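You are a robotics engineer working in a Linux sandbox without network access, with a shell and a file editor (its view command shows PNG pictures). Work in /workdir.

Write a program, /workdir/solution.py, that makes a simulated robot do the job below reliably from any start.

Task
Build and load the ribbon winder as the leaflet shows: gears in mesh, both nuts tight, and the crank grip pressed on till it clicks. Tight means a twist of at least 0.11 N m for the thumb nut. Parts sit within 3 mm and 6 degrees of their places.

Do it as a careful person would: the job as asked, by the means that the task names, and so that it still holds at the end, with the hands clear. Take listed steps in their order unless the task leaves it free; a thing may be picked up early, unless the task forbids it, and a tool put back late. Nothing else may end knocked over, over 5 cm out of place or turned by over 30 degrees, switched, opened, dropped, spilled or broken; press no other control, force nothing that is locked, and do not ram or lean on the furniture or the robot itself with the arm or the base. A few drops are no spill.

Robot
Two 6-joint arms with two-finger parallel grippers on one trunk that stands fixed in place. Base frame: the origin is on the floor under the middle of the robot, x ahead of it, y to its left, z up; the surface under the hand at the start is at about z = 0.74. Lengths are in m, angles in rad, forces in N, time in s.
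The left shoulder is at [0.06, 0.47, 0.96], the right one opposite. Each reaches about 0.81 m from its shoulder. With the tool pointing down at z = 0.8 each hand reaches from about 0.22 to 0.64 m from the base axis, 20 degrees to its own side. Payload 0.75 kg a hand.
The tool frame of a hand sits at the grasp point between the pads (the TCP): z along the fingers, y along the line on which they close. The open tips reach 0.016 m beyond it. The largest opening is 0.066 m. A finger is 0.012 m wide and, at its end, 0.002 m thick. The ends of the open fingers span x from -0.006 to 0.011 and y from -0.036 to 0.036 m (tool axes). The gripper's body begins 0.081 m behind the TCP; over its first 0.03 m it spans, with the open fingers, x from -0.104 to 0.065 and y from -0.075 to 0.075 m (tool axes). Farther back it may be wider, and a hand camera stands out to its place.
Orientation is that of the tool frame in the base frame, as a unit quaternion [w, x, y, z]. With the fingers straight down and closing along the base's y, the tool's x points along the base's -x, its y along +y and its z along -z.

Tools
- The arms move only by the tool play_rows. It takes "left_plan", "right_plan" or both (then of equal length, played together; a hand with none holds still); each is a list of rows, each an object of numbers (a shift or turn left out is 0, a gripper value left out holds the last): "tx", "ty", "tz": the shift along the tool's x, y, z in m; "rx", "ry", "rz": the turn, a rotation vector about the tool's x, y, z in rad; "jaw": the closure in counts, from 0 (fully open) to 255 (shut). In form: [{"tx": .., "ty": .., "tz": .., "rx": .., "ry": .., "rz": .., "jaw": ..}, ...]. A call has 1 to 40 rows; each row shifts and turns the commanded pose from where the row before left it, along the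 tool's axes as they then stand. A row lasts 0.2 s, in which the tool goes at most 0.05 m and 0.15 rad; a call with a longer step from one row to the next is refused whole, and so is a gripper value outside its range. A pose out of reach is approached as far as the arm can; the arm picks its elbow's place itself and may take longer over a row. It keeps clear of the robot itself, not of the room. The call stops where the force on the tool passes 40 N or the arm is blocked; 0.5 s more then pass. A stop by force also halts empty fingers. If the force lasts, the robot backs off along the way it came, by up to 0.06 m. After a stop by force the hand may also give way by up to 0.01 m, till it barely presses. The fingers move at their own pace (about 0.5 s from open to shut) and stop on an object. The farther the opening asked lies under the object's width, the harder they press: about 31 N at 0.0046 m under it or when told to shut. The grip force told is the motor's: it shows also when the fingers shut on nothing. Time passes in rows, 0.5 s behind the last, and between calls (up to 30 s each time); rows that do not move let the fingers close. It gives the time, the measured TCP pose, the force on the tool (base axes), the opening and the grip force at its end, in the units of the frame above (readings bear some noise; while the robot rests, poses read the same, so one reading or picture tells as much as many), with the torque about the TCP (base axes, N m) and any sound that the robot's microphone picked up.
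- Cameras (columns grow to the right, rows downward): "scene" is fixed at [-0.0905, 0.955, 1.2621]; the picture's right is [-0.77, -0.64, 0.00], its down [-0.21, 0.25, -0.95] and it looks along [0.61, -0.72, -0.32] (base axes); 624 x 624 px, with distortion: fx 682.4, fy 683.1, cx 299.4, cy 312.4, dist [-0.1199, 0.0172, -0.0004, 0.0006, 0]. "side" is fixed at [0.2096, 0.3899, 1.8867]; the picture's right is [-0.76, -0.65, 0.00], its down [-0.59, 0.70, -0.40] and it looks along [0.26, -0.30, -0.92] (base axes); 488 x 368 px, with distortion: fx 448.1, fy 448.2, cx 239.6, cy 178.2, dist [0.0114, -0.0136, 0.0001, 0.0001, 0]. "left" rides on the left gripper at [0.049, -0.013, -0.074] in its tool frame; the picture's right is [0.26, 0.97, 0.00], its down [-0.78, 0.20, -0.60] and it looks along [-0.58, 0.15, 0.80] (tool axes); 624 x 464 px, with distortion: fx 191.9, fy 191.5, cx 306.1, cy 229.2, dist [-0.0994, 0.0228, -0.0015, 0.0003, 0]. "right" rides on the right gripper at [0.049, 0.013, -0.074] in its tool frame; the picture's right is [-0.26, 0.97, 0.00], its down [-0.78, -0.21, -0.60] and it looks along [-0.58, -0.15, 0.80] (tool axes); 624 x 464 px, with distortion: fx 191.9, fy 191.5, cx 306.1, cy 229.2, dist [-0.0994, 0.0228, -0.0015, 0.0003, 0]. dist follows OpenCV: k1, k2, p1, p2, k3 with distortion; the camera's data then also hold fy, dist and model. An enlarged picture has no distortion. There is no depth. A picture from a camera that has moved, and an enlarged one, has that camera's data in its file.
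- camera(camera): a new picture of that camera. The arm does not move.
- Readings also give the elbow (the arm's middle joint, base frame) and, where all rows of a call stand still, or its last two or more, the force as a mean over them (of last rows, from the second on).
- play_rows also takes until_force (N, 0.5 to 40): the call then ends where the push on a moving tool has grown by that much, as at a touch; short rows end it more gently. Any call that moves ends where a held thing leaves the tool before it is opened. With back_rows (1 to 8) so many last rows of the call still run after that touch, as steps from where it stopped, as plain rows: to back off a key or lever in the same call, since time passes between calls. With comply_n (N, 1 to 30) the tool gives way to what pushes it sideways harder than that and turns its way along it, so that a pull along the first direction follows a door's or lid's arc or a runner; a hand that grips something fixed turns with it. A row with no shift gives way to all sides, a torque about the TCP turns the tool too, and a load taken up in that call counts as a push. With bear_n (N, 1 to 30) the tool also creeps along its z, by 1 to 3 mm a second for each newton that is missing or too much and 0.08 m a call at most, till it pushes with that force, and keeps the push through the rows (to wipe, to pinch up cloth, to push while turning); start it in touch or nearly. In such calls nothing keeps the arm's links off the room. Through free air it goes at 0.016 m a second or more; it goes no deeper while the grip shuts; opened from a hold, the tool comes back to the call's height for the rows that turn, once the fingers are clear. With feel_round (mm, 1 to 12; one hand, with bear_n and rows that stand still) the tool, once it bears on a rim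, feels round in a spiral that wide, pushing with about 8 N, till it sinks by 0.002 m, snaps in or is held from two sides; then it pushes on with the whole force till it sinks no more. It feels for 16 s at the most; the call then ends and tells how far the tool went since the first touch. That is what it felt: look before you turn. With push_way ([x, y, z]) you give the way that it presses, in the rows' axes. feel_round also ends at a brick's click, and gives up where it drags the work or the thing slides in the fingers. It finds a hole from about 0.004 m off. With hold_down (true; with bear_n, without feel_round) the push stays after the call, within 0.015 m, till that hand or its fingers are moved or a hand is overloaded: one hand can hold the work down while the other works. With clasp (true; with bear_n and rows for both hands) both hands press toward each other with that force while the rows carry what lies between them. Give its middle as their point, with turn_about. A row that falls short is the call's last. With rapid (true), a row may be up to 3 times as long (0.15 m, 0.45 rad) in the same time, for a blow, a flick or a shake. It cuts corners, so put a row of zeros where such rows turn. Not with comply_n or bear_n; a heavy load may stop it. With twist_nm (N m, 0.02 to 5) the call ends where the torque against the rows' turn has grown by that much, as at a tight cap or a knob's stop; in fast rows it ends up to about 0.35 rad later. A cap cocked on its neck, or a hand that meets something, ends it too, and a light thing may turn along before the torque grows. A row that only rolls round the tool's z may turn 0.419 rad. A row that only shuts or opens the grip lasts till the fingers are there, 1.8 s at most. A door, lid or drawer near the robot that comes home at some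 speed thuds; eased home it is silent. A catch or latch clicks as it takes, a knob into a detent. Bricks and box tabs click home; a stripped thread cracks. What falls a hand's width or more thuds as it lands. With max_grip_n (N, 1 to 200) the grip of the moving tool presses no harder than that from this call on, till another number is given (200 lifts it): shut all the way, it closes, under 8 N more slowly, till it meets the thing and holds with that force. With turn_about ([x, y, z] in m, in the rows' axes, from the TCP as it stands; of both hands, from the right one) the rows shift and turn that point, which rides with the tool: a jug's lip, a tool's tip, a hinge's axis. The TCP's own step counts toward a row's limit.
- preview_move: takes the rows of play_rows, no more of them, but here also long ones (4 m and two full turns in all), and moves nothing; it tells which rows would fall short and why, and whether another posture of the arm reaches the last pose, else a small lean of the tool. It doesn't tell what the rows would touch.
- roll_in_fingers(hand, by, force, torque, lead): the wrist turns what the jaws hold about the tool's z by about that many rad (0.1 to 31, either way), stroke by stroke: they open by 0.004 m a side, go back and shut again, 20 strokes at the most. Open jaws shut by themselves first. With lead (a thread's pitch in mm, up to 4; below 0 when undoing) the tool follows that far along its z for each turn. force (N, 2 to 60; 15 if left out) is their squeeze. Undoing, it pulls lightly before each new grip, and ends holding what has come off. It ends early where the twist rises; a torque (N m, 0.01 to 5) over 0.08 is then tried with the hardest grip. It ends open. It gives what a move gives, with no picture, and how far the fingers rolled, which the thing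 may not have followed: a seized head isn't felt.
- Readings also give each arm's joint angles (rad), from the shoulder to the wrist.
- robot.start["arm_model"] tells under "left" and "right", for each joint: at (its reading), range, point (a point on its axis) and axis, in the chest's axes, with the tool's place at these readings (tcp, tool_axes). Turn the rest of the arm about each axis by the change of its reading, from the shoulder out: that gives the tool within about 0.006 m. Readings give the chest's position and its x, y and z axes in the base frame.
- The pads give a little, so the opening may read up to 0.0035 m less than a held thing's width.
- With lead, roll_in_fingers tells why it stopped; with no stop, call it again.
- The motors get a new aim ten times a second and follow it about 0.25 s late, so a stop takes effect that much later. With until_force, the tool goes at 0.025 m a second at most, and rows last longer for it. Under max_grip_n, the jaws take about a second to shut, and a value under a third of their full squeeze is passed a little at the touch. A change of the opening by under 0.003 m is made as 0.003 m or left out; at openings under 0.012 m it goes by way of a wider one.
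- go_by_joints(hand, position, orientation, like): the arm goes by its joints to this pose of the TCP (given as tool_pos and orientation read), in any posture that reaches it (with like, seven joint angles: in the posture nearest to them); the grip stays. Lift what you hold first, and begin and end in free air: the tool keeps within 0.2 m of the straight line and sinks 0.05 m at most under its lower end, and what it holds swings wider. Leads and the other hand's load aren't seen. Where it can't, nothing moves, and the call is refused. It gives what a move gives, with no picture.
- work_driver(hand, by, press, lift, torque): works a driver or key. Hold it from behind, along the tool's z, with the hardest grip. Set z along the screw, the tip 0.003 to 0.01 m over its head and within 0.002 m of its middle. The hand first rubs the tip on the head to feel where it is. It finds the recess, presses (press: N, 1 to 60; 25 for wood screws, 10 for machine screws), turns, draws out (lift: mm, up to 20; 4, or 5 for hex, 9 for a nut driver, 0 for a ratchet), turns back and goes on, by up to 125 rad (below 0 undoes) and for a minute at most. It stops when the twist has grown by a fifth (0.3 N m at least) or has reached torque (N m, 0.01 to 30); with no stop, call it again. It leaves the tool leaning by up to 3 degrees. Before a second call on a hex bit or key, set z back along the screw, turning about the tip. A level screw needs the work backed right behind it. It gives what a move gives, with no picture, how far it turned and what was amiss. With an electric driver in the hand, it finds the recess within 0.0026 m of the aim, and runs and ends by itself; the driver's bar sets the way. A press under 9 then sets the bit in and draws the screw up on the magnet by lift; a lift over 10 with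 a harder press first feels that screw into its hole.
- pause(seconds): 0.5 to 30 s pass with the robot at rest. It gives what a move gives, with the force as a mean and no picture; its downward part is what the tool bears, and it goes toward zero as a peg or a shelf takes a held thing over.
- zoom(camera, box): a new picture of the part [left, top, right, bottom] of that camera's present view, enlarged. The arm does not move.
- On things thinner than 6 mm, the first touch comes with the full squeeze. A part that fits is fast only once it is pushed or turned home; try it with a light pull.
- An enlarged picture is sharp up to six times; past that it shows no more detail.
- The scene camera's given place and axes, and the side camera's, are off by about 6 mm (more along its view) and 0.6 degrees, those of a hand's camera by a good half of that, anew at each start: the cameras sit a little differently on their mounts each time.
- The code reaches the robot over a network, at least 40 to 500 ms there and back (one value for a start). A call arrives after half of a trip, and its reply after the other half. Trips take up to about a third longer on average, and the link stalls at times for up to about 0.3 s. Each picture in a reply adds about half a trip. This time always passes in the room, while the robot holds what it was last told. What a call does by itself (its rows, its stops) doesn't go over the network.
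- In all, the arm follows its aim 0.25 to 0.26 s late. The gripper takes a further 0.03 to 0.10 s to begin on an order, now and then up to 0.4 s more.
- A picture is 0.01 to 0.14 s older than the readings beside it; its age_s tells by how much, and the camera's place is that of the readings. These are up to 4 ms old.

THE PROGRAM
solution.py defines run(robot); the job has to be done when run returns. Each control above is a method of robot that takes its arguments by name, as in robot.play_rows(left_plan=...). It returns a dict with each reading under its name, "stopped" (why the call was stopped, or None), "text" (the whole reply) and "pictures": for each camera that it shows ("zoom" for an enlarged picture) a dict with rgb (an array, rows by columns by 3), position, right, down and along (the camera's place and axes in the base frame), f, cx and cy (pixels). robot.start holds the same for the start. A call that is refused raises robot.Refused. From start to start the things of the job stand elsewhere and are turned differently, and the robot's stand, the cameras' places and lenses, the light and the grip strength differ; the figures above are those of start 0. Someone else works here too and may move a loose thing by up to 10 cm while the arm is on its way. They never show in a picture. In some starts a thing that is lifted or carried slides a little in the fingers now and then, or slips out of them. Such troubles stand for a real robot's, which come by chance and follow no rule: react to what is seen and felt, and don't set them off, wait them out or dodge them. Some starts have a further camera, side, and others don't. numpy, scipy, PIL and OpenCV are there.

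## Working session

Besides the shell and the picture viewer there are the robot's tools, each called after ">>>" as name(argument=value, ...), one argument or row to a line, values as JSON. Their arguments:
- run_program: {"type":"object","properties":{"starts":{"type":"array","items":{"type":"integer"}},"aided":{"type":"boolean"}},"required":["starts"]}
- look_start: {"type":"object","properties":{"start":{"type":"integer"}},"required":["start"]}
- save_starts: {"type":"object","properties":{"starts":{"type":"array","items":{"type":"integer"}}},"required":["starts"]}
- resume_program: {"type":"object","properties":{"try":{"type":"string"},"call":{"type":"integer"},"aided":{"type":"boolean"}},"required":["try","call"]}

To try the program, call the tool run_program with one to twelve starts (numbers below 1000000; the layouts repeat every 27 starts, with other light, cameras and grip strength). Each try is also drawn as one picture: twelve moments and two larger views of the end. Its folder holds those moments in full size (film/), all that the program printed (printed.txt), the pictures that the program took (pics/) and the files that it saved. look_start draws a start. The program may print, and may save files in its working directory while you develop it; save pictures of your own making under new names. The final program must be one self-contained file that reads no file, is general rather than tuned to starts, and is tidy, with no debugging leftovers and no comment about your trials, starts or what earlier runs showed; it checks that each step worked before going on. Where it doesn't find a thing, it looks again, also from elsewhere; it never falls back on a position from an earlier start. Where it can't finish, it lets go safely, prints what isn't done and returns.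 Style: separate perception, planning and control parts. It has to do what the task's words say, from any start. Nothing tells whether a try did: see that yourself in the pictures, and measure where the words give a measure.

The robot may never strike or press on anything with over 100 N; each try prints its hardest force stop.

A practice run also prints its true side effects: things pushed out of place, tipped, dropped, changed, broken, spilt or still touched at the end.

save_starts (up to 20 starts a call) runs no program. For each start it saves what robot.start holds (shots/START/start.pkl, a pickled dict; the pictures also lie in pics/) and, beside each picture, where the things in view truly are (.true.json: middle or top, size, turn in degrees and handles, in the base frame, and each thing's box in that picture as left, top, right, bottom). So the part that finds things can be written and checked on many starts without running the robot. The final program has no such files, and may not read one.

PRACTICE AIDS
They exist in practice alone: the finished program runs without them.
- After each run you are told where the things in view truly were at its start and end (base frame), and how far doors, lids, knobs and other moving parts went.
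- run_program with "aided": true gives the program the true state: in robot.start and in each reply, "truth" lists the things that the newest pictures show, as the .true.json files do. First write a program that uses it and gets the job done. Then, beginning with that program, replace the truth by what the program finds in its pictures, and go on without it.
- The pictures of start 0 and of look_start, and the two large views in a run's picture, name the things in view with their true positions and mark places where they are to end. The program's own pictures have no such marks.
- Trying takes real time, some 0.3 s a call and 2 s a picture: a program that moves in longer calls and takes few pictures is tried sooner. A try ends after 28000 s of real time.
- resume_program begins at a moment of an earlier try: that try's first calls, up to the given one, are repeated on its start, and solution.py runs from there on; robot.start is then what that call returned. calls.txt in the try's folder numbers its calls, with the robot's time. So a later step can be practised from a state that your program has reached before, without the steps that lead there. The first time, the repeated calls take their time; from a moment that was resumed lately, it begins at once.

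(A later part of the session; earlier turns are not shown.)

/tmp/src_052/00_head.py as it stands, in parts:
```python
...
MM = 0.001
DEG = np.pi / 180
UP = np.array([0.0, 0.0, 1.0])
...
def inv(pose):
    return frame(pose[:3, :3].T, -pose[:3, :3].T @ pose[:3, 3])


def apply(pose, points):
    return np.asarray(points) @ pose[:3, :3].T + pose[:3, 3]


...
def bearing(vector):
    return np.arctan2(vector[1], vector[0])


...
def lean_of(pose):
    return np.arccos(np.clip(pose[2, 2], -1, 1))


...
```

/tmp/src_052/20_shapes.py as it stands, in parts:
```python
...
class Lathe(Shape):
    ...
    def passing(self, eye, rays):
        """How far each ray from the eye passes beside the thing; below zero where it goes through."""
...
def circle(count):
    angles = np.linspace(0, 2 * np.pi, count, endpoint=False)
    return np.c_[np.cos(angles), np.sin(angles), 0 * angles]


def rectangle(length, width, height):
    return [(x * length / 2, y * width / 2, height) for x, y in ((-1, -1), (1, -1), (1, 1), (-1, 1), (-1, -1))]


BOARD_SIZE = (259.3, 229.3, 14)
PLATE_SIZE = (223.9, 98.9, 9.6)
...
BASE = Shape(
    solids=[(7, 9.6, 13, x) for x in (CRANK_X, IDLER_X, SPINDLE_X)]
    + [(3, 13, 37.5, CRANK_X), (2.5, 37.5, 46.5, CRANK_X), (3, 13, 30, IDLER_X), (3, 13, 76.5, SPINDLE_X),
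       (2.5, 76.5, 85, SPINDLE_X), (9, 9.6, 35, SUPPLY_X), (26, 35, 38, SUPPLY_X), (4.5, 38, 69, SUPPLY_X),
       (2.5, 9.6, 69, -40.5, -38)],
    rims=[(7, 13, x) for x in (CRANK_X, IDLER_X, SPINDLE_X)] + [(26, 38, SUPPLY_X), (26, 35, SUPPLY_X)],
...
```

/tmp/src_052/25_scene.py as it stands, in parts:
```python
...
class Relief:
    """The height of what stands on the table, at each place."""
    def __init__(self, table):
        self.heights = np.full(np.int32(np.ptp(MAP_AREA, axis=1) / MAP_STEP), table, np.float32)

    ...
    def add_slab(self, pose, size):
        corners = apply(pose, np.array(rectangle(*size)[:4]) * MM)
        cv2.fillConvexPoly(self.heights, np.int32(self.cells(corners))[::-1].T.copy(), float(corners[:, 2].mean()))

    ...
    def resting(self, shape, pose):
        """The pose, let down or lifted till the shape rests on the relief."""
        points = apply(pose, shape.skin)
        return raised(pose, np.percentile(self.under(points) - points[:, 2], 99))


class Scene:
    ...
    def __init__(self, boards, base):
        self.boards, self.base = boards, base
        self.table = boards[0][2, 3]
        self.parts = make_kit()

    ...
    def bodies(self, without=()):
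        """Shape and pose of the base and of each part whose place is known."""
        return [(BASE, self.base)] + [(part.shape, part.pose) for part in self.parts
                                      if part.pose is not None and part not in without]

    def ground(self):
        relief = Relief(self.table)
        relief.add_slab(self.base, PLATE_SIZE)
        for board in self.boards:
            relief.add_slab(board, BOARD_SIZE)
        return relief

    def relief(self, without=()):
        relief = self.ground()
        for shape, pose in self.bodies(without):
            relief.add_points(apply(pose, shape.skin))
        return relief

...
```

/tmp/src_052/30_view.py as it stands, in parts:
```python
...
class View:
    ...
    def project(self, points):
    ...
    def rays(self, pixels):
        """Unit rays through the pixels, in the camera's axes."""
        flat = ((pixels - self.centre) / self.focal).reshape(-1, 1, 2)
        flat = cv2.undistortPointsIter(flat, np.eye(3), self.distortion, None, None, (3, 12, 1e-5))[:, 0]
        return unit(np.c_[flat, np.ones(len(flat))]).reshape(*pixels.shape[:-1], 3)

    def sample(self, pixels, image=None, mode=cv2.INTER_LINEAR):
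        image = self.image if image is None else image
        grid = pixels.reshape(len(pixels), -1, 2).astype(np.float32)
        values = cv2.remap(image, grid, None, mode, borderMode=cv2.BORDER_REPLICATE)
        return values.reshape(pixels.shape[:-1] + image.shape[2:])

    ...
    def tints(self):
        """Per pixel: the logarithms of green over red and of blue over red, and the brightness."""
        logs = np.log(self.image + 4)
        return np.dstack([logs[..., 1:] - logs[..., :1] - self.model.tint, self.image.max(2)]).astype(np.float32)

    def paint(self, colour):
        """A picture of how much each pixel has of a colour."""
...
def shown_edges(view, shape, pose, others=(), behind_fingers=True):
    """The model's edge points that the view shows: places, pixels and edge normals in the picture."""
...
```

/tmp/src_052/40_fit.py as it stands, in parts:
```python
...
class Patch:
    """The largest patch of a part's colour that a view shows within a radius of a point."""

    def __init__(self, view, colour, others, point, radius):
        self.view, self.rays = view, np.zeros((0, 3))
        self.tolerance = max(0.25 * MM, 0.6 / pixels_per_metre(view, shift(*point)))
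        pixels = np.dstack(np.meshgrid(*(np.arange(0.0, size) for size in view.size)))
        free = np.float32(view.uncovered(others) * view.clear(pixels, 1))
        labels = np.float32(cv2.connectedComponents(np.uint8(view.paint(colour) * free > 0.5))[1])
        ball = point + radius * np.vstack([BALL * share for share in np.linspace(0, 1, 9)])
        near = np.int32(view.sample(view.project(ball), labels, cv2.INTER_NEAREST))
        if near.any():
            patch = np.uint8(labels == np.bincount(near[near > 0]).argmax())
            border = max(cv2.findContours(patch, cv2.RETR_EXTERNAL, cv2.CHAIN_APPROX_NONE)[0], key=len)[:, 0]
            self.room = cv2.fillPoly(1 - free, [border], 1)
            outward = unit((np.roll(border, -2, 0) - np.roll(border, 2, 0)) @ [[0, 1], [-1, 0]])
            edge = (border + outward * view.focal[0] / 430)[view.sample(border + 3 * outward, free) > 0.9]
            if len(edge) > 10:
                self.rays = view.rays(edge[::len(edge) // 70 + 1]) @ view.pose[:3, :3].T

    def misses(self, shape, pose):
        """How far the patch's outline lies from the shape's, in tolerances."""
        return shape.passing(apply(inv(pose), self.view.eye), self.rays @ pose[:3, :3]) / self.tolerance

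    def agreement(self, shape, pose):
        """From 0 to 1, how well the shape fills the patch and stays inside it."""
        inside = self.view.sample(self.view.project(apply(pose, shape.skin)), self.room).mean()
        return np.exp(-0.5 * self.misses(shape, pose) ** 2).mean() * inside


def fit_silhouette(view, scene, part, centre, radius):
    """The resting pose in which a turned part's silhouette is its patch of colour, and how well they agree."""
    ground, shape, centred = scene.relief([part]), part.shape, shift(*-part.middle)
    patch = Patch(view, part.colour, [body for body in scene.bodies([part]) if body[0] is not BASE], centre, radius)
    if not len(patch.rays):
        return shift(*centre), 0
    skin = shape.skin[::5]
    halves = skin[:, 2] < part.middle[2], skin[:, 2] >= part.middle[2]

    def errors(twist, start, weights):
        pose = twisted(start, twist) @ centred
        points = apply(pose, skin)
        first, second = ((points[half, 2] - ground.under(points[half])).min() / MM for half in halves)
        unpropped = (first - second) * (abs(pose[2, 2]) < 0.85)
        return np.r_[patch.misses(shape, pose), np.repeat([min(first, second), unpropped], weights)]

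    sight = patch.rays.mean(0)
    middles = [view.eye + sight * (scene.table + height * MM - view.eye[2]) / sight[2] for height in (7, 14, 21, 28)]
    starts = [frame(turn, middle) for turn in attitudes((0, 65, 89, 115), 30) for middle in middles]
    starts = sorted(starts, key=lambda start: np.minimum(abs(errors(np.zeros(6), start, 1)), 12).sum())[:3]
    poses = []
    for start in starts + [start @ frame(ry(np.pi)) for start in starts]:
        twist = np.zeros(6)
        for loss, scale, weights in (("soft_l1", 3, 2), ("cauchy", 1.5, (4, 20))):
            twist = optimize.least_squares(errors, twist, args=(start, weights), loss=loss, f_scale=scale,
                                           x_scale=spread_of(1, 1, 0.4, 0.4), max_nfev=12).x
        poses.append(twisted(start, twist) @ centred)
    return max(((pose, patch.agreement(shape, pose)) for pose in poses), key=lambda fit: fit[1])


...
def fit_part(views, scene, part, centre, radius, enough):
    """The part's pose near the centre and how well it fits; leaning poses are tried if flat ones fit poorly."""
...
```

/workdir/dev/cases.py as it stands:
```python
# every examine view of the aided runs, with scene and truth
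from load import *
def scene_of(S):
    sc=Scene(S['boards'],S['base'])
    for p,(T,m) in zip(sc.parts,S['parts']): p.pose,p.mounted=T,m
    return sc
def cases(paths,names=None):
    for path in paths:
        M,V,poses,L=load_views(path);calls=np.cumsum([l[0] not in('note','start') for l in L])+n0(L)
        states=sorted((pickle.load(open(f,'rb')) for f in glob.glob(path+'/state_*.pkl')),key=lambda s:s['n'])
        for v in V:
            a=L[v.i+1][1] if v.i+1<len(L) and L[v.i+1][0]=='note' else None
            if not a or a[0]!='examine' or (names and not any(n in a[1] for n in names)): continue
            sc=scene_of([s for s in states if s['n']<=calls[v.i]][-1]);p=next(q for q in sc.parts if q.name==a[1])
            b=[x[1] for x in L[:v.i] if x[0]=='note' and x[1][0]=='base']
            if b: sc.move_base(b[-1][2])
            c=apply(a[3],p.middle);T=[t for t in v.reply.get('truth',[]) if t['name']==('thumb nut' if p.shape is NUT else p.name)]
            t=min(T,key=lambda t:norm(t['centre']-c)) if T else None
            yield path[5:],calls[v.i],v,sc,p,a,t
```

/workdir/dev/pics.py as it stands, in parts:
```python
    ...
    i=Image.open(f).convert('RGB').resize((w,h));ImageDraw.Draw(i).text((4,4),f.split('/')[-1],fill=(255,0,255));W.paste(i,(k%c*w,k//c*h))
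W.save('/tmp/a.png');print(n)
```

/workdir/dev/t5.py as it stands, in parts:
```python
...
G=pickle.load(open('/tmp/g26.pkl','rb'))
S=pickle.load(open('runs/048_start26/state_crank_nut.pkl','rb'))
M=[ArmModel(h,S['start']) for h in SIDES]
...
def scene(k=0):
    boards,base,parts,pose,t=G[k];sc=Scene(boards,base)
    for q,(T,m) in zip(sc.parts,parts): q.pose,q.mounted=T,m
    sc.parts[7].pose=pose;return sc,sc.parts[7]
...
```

```bash
cd /workdir && python - <<'E'
import re
p='src/25_scene.py';s=open(p).read()
old=s[s.index("    def ground(self):"):s.index("    def relief(self, without=()):")]
new='''    def slabs(self):
        return [(self.base, PLATE_SIZE)] + [(board, BOARD_SIZE) for board in self.boards]

    def over_slabs(self, eye, rays):
        """How far inside a slab's rim each ray from the eye crosses the level of its top; below zero outside."""
        insides = []
        for pose, size in self.slabs():
            start, ways = apply(inv(pose), eye), rays @ pose[:3, :3]
            crossings = start + ways * (size[2] * MM - start[2]) / ways[:, 2:]
            insides.append((np.array(size[:2]) * MM / 2 - abs(crossings[:, :2])).min(1))
        return np.max(insides, 0)

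    def ground(self):
        relief = Relief(self.table)
        for slab in self.slabs():
            relief.add_slab(*slab)
        return relief

'''
open(p,'w').write(s.replace(old,new))
p='src/40_fit.py';s=open(p).read()
s=s.replace('''    def __init__(self, view, colour, others, point, radius):
        self.view, self.rays = view, np.zeros((0, 3))
''','''    def __init__(self, view, scene, part, point, radius):
        self.view, self.scene, self.rays = view, scene, np.zeros((0, 3))
        others = [body for body in scene.bodies([part]) if body[0] is not BASE]
''').replace("view.paint(colour) * free > 0.5","view.paint(part.colour) * free > 0.5")
s=s.replace('''                self.rays = view.rays(edge[::len(edge) // 70 + 1]) @ view.pose[:3, :3].T

    def misses(self, shape, pose):
        """How far the patch's outline lies from the shape's, in tolerances."""
        return shape.passing(apply(inv(pose), self.view.eye), self.rays @ pose[:3, :3]) / self.tolerance

    def agreement(self, shape, pose):
        """From 0 to 1, how well the shape fills the patch and stays inside it."""
        inside = self.view.sample(self.view.project(apply(pose, shape.skin)), self.room).mean()
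        return np.exp(-0.5 * self.misses(shape, pose) ** 2).mean() * inside
''','''                self.rays = view.rays(edge[::len(edge) // 70 + 1]) @ view.pose[:3, :3].T
        self.cut_off = abs(scene.over_slabs(view.eye, self.rays)) < 2.5 * MM

    def misses(self, shape, pose):
        """How far the patch's outline lies from the shape's, in tolerances. The shape may go on behind a slab."""
        misses = shape.passing(apply(inv(pose), self.view.eye), self.rays @ pose[:3, :3]) / self.tolerance
        return np.where(self.cut_off, misses.clip(0), misses)

    def agreement(self, shape, pose):
        """From 0 to 1, how well the shape fills the patch and stays inside it."""
        skin, eye = apply(pose, shape.skin), self.view.eye
        hidden = (self.scene.over_slabs(eye, skin - eye) > -1.5 * MM) & (self.scene.over_slabs(eye, skin * 0 + UP) < 0)
        inside = np.maximum(self.view.sample(self.view.project(skin), self.room), hidden).mean()
        return np.exp(-0.5 * self.misses(shape, pose) ** 2).mean() * inside
''')
s=s.replace("patch = Patch(view, part.colour, [body for body in scene.bodies([part]) if body[0] is not BASE], centre, radius)","patch = Patch(view, scene, part, centre, radius)")
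open(p,'w').write(s)
E
cat > dev/t8.py <<'E'
from cases import *
# where the slabs' rims are seen, in the grip's close looks
ims=[]
for name,n,v,sc,p,a,t in cases(['runs/052_start53','runs/048_start26','runs/049_start26'],['grip']):
    im=np.uint8(v.image.clip(0,255)).copy()
    for b in sc.boards:
        r=np.array(rectangle(*BOARD_SIZE))*MM
        pts=np.vstack([np.linspace(x,y,200) for x,y in itertools.pairwise(r)])
        for q in v.project(apply(b,pts)):
            if abs(q).max()<3000: cv2.circle(im,tuple(int(z) for z in q),1,(0,255,0),-1)
    cv2.putText(im,f'{name} {n}',(5,20),0,.6,(255,0,255),2);ims.append(cv2.resize(im,(480,357)))
    print(name,n,a[2],(v.eye*1000).round(),t and t['centre'])
while len(ims)%3: ims.append(ims[0]*0)
cv2.imwrite('/tmp/a.png',np.vstack([np.hstack(ims[i:i+3]) for i in range(0,len(ims),3)])[...,::-1])
E
python dev/t8.py
```

```text
052_start53 461 0.77 [ 608. -198.  829.] [0.699, -0.218, 0.747]
052_start53 485 0.48 [ 623. -230.  815.] [0.687, -0.207, 0.747]
052_start53 508 0.42 [ 614. -204.  816.] [0.683, -0.208, 0.747]
052_start53 511 0.11 [ 537. -183.  896.] [0.683, -0.208, 0.747]
048_start26 432 0.84 [ 661. -222.  878.] [0.699, -0.218, 0.747]
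048_start26 461 0.86 [ 659. -219.  883.] [0.699, -0.218, 0.747]
048_start26 490 0.49 [ 604. -162.  815.] [0.699, -0.218, 0.747]
048_start26 519 0.8 [ 607. -212.  843.] [0.699, -0.218, 0.747]
048_start26 548 0.57 [ 595. -141.  834.] [0.699, -0.218, 0.747]
048_start26 577 0.77 [ 606. -216.  842.] [0.699, -0.218, 0.747]
048_start26 606 0.53 [ 601. -132.  824.] [0.699, -0.218, 0.747]
048_start26 635 0.78 [ 610. -220.  838.] [0.699, -0.218, 0.747]Traceback (most recent call last):
  File "/workdir/dev/t8.py", line 4, in <module>
    for name,n,v,sc,p,a,t in cases(['runs/052_start53','runs/048_start26','runs/049_start26'],['grip']):
                             ~~~~~^^^^^^^^^^^^^^^^^^^^^^^^^^^^^^^^^^^^^^^^^^^^^^^^^^^^^^^^^^^^^^^^^^^^^
  File "/workdir/dev/cases.py", line 14, in cases
    sc=scene_of([s for s in states if s['n']<=calls[v.i]][-1]);p=next(q for q in sc.parts if q.name==a[1])
                ~~~~~~~~~~~~~~~~~~~~~~~~~~~~~~~~~~~~~~~~~^^^^
IndexError: list index out of range
```

```bash
cd /workdir && python - <<'E'
p='src/25_scene.py';s=open(p).read()
old=s[s.index("    def over_slabs(self"):s.index("    def ground(self):")]
new='''    def over_slabs(self, points, ways):
        """How far inside a slab's rim each line from a point crosses the level of its top; below zero outside."""
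        insides = []
        for pose, size in self.slabs():
            start, along = apply(inv(pose), points), ways @ pose[:3, :3]
            crossings = start + along * (size[2] * MM - start[..., 2:]) / along[..., 2:]
            insides.append((np.array(size[:2]) * MM / 2 - abs(crossings[:, :2])).min(1))
        return np.max(insides, 0)

    def behind_slabs(self, points, eye):
        """Which of the points lie beside a slab and are hidden by it from the eye."""
        beside = (self.over_slabs(points, UP) < 0) & (points[:, 2] < self.table + BOARD_SIZE[2] * MM)
        return beside & (self.over_slabs(points, eye - points) > -1.5 * MM)

'''
open(p,'w').write(s.replace(old,new))
p='src/40_fit.py';s=open(p).read()
old=s[s.index("        skin, eye = apply(pose, shape.skin), self.view.eye"):s.index("def fit_silhouette")]
new='''        skin = apply(pose, shape.skin)
        shown = self.view.sample(self.view.project(skin), self.room)
        inside = np.maximum(shown, self.scene.behind_slabs(skin, self.view.eye)).mean()
        return np.exp(-0.5 * self.misses(shape, pose) ** 2).mean() * inside


'''
open(p,'w').write(s.replace(old,new))
E
cat > dev/t8.py <<'E'
from cases import *
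# the grip's close looks behind the board: old against new
ims=[]
for name,n,v,sc,p,a,t in cases(['runs/052_start53','runs/048_start26'],['grip']):
    im=np.uint8(v.image.clip(0,255)).copy()
    for b in sc.boards:
        r=np.array(rectangle(*BOARD_SIZE))*MM
        pts=np.vstack([np.linspace(x,y,200) for x,y in itertools.pairwise(r)])
        for q in v.project(apply(b,pts)):
            if abs(q).max()<3000: cv2.circle(im,tuple(int(z) for z in q),1,(255,255,0),-1)
    c=apply(a[3],p.middle);pose,sh=fit_part([v],sc,p,np.array(t['centre'])+.003,.009,.6)
    for q in shown_edges(v,p.shape,pose)[1]: cv2.circle(im,tuple(int(z) for z in q),1,(0,255,0),-1)
    cv2.putText(im,f'{name} {n}',(5,20),0,.6,(255,0,255),2);ims.append(cv2.resize(im,(480,357)))
    sunk=lambda T:(sc.ground().resting(p.shape,T)[2,3]-T[2,3])/MM
    f=lambda s,T:'%.2f l%.0f y%.0f sunk %.1f %s'%(s,lean_of(T)/DEG,bearing(T[:3,2])/DEG,sunk(T),((apply(T,p.middle)-t['centre'])/MM).round())
    print(name,n,'old',f(a[2],a[3]),'new',f(sh,pose),flush=True)
while len(ims)%4: ims.append(ims[0]*0)
cv2.imwrite('/tmp/a.png',np.vstack([np.hstack(ims[i:i+4]) for i in range(0,len(ims),4)])[...,::-1])
E
python dev/t8.py
```

```text
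052_start53 461 old 0.77 l89 y-61 sunk 4.6 [ 6. -5. -5.] new 0.84 l89 y-60 sunk 4.0 [ 5. -4. -4.]
052_start53 485 old 0.48 l89 y-77 sunk 7.0 [ 7. -2. -7.] new 0.90 l82 y-87 sunk 3.0 [-1. -2. -0.]
052_start53 508 old 0.42 l37 y175 sunk -13.6 [-57.   5.  43.] new 0.44 l68 y-108 sunk 10.7 [ 0. -1. -3.]
052_start53 511 old 0.11 l120 y62 sunk 0.0 [-3.  2. 10.] new 0.64 l84 y-87 sunk 8.7 [ 2. -2. -3.]
048_start26 432 old 0.84 l88 y-61 sunk -0.5 [ 1. -3.  1.] new 0.84 l88 y-61 sunk -0.5 [ 1. -3.  1.]
048_start26 461 old 0.86 l88 y-61 sunk -0.8 [ 1. -3.  1.] new 0.86 l88 y-61 sunk -0.8 [ 1. -3.  1.]
048_start26 490 old 0.49 l87 y-62 sunk 2.4 [ 4. -6. -2.] new 0.70 l87 y-62 sunk 1.7 [ 3. -5. -1.]
048_start26 519 old 0.80 l88 y-61 sunk 3.2 [ 4. -5. -3.] new 0.83 l88 y-61 sunk 3.1 [ 4. -4. -3.]
048_start26 548 old 0.57 l87 y-62 sunk 3.3 [ 4. -6. -3.] new 0.70 l87 y-62 sunk 3.0 [ 4. -6. -3.]
048_start26 577 old 0.77 l88 y-62 sunk 3.3 [ 4. -4. -3.] new 0.82 l88 y-62 sunk 3.0 [ 4. -4. -3.]
048_start26 606 old 0.53 l87 y-62 sunk 3.5 [ 5. -7. -3.] new 0.69 l87 y-62 sunk 3.1 [ 4. -7. -3.]
048_start26 635 old 0.78 l88 y-62 sunk 2.8 [ 4. -3. -3.] new 0.84 l88 y-61 sunk 2.5 [ 3. -3. -2.]
```

View /tmp/a.png

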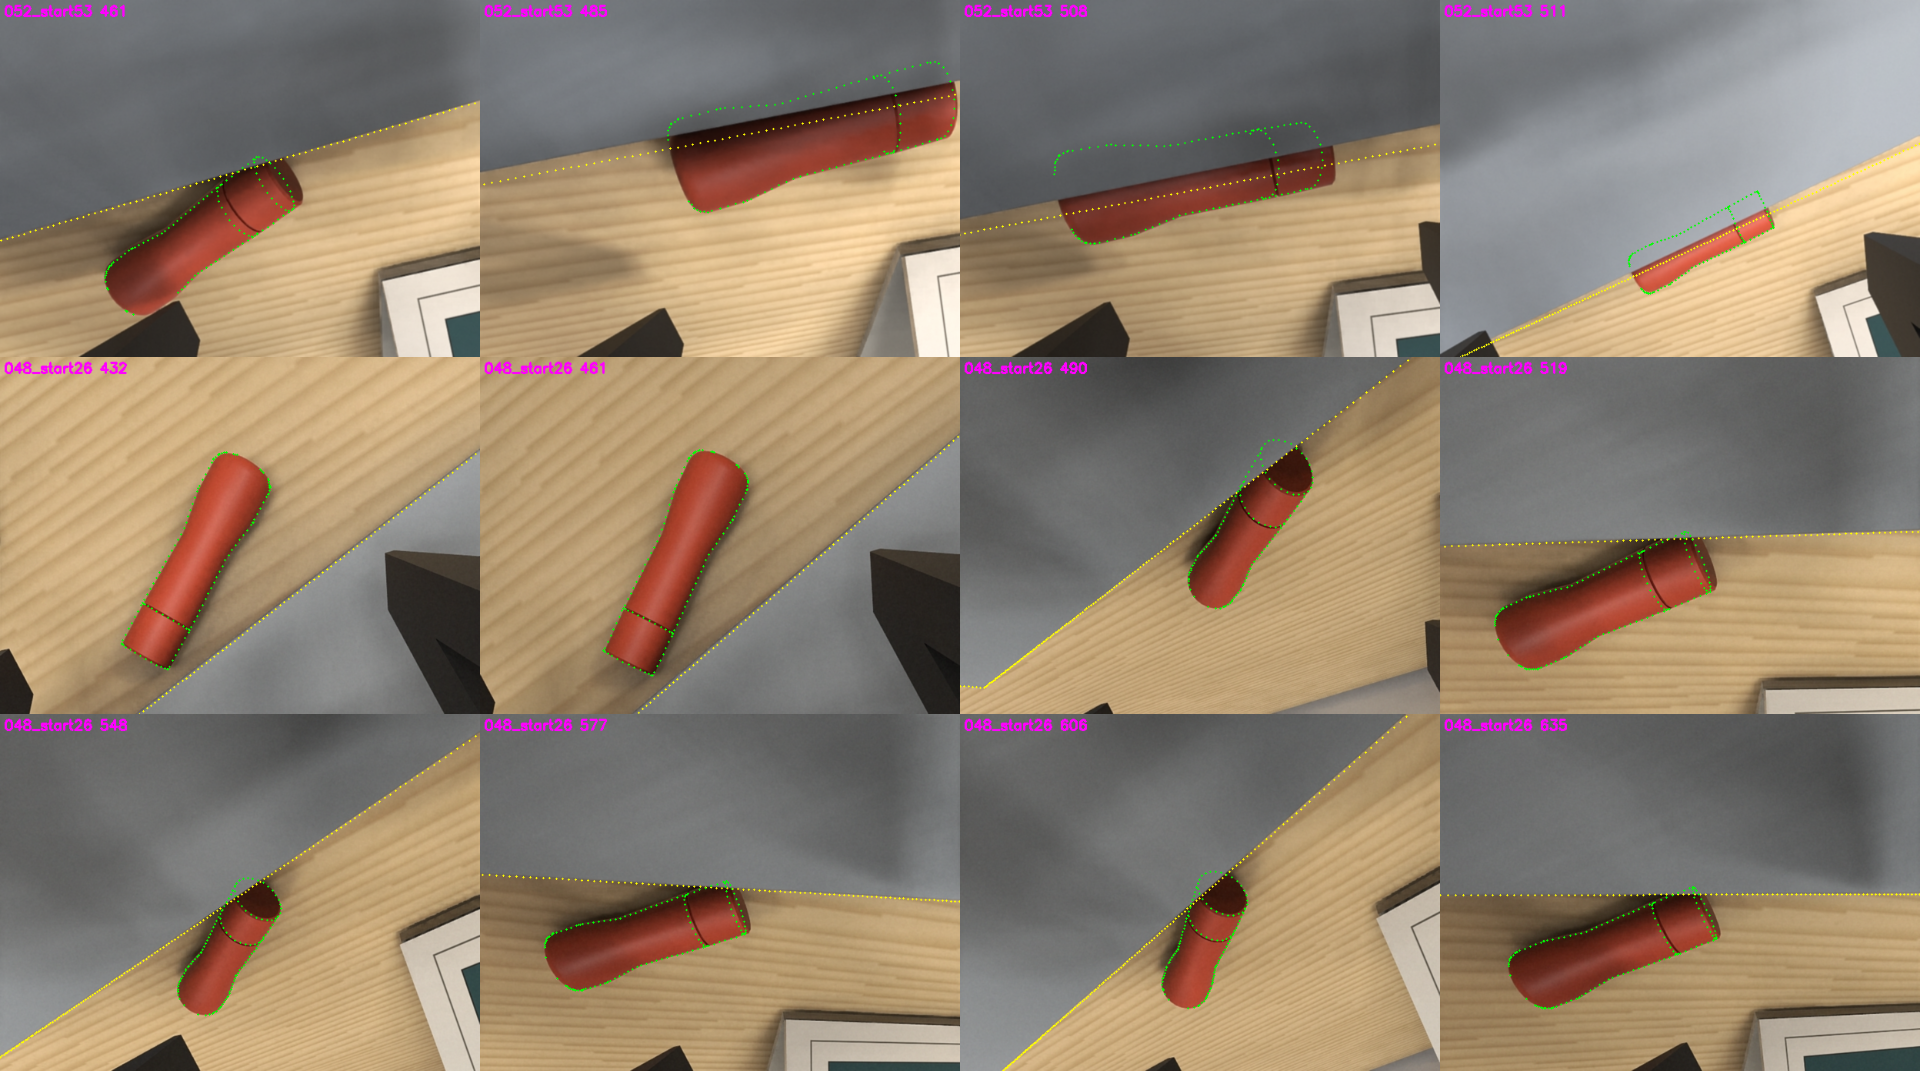

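```bash
cd /workdir && cat > dev/t9.py <<'E'
from cases import *
ims=[]
for name,n,v,sc,p,a,t in cases(['runs/052_start53','runs/048_start26'],['grip']):
    if n not in (461,485,490,519): continue
    im=np.uint8(v.image.clip(0,255)).copy()
    g=v.tints()[...,0]
    row=[im,np.uint8(np.dstack([v.paint('red')*255]*3)),cv2.applyColorMap(np.uint8(np.clip(-g/1.4,0,1)*255),cv2.COLORMAP_JET)[...,::-1]]
    ims.append(np.hstack([cv2.resize(x,(560,416)) for x in row]))
    if n==461: print(v.model.tint,v.image[215:250:5,365:400:5].round().reshape(-1,3)[::3])
cv2.imwrite('/tmp/a.png',np.vstack(ims)[...,::-1])
E
python dev/t9.py
```

```text
[0.01 0.03] [[ 72.  40.  27.]
 [128. 106.  82.]
 [164. 137. 105.]
 [ 75.  42.  28.]
 [162. 136. 104.]
 [ 73.  41.  28.]
 [150. 124.  97.]
 [ 76.  39.  27.]
 [ 74.  42.  30.]
 [180. 153. 116.]
 [ 74.  41.  29.]
 [177. 150. 117.]
 [ 85.  43.  29.]
 [ 78.  44.  32.]
 [139.  58.  43.]
 [ 86.  45.  32.]
 [182. 152. 113.]]
[-0.   -0.02] [[158. 134.  98.]
 [164. 140. 105.]
 [168. 144. 110.]
 [161. 138. 104.]
 [170. 147. 113.]
 [157. 134. 100.]
 [168. 143. 109.]
 [161. 137. 104.]
 [166. 141. 109.]
 [168. 143. 110.]
 [162. 140. 105.]
 [165. 142. 108.]
 [164. 142. 108.]
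 [161. 138. 104.]
 [161. 139. 105.]
 [156. 133. 102.]
 [154. 131.  98.]]
```

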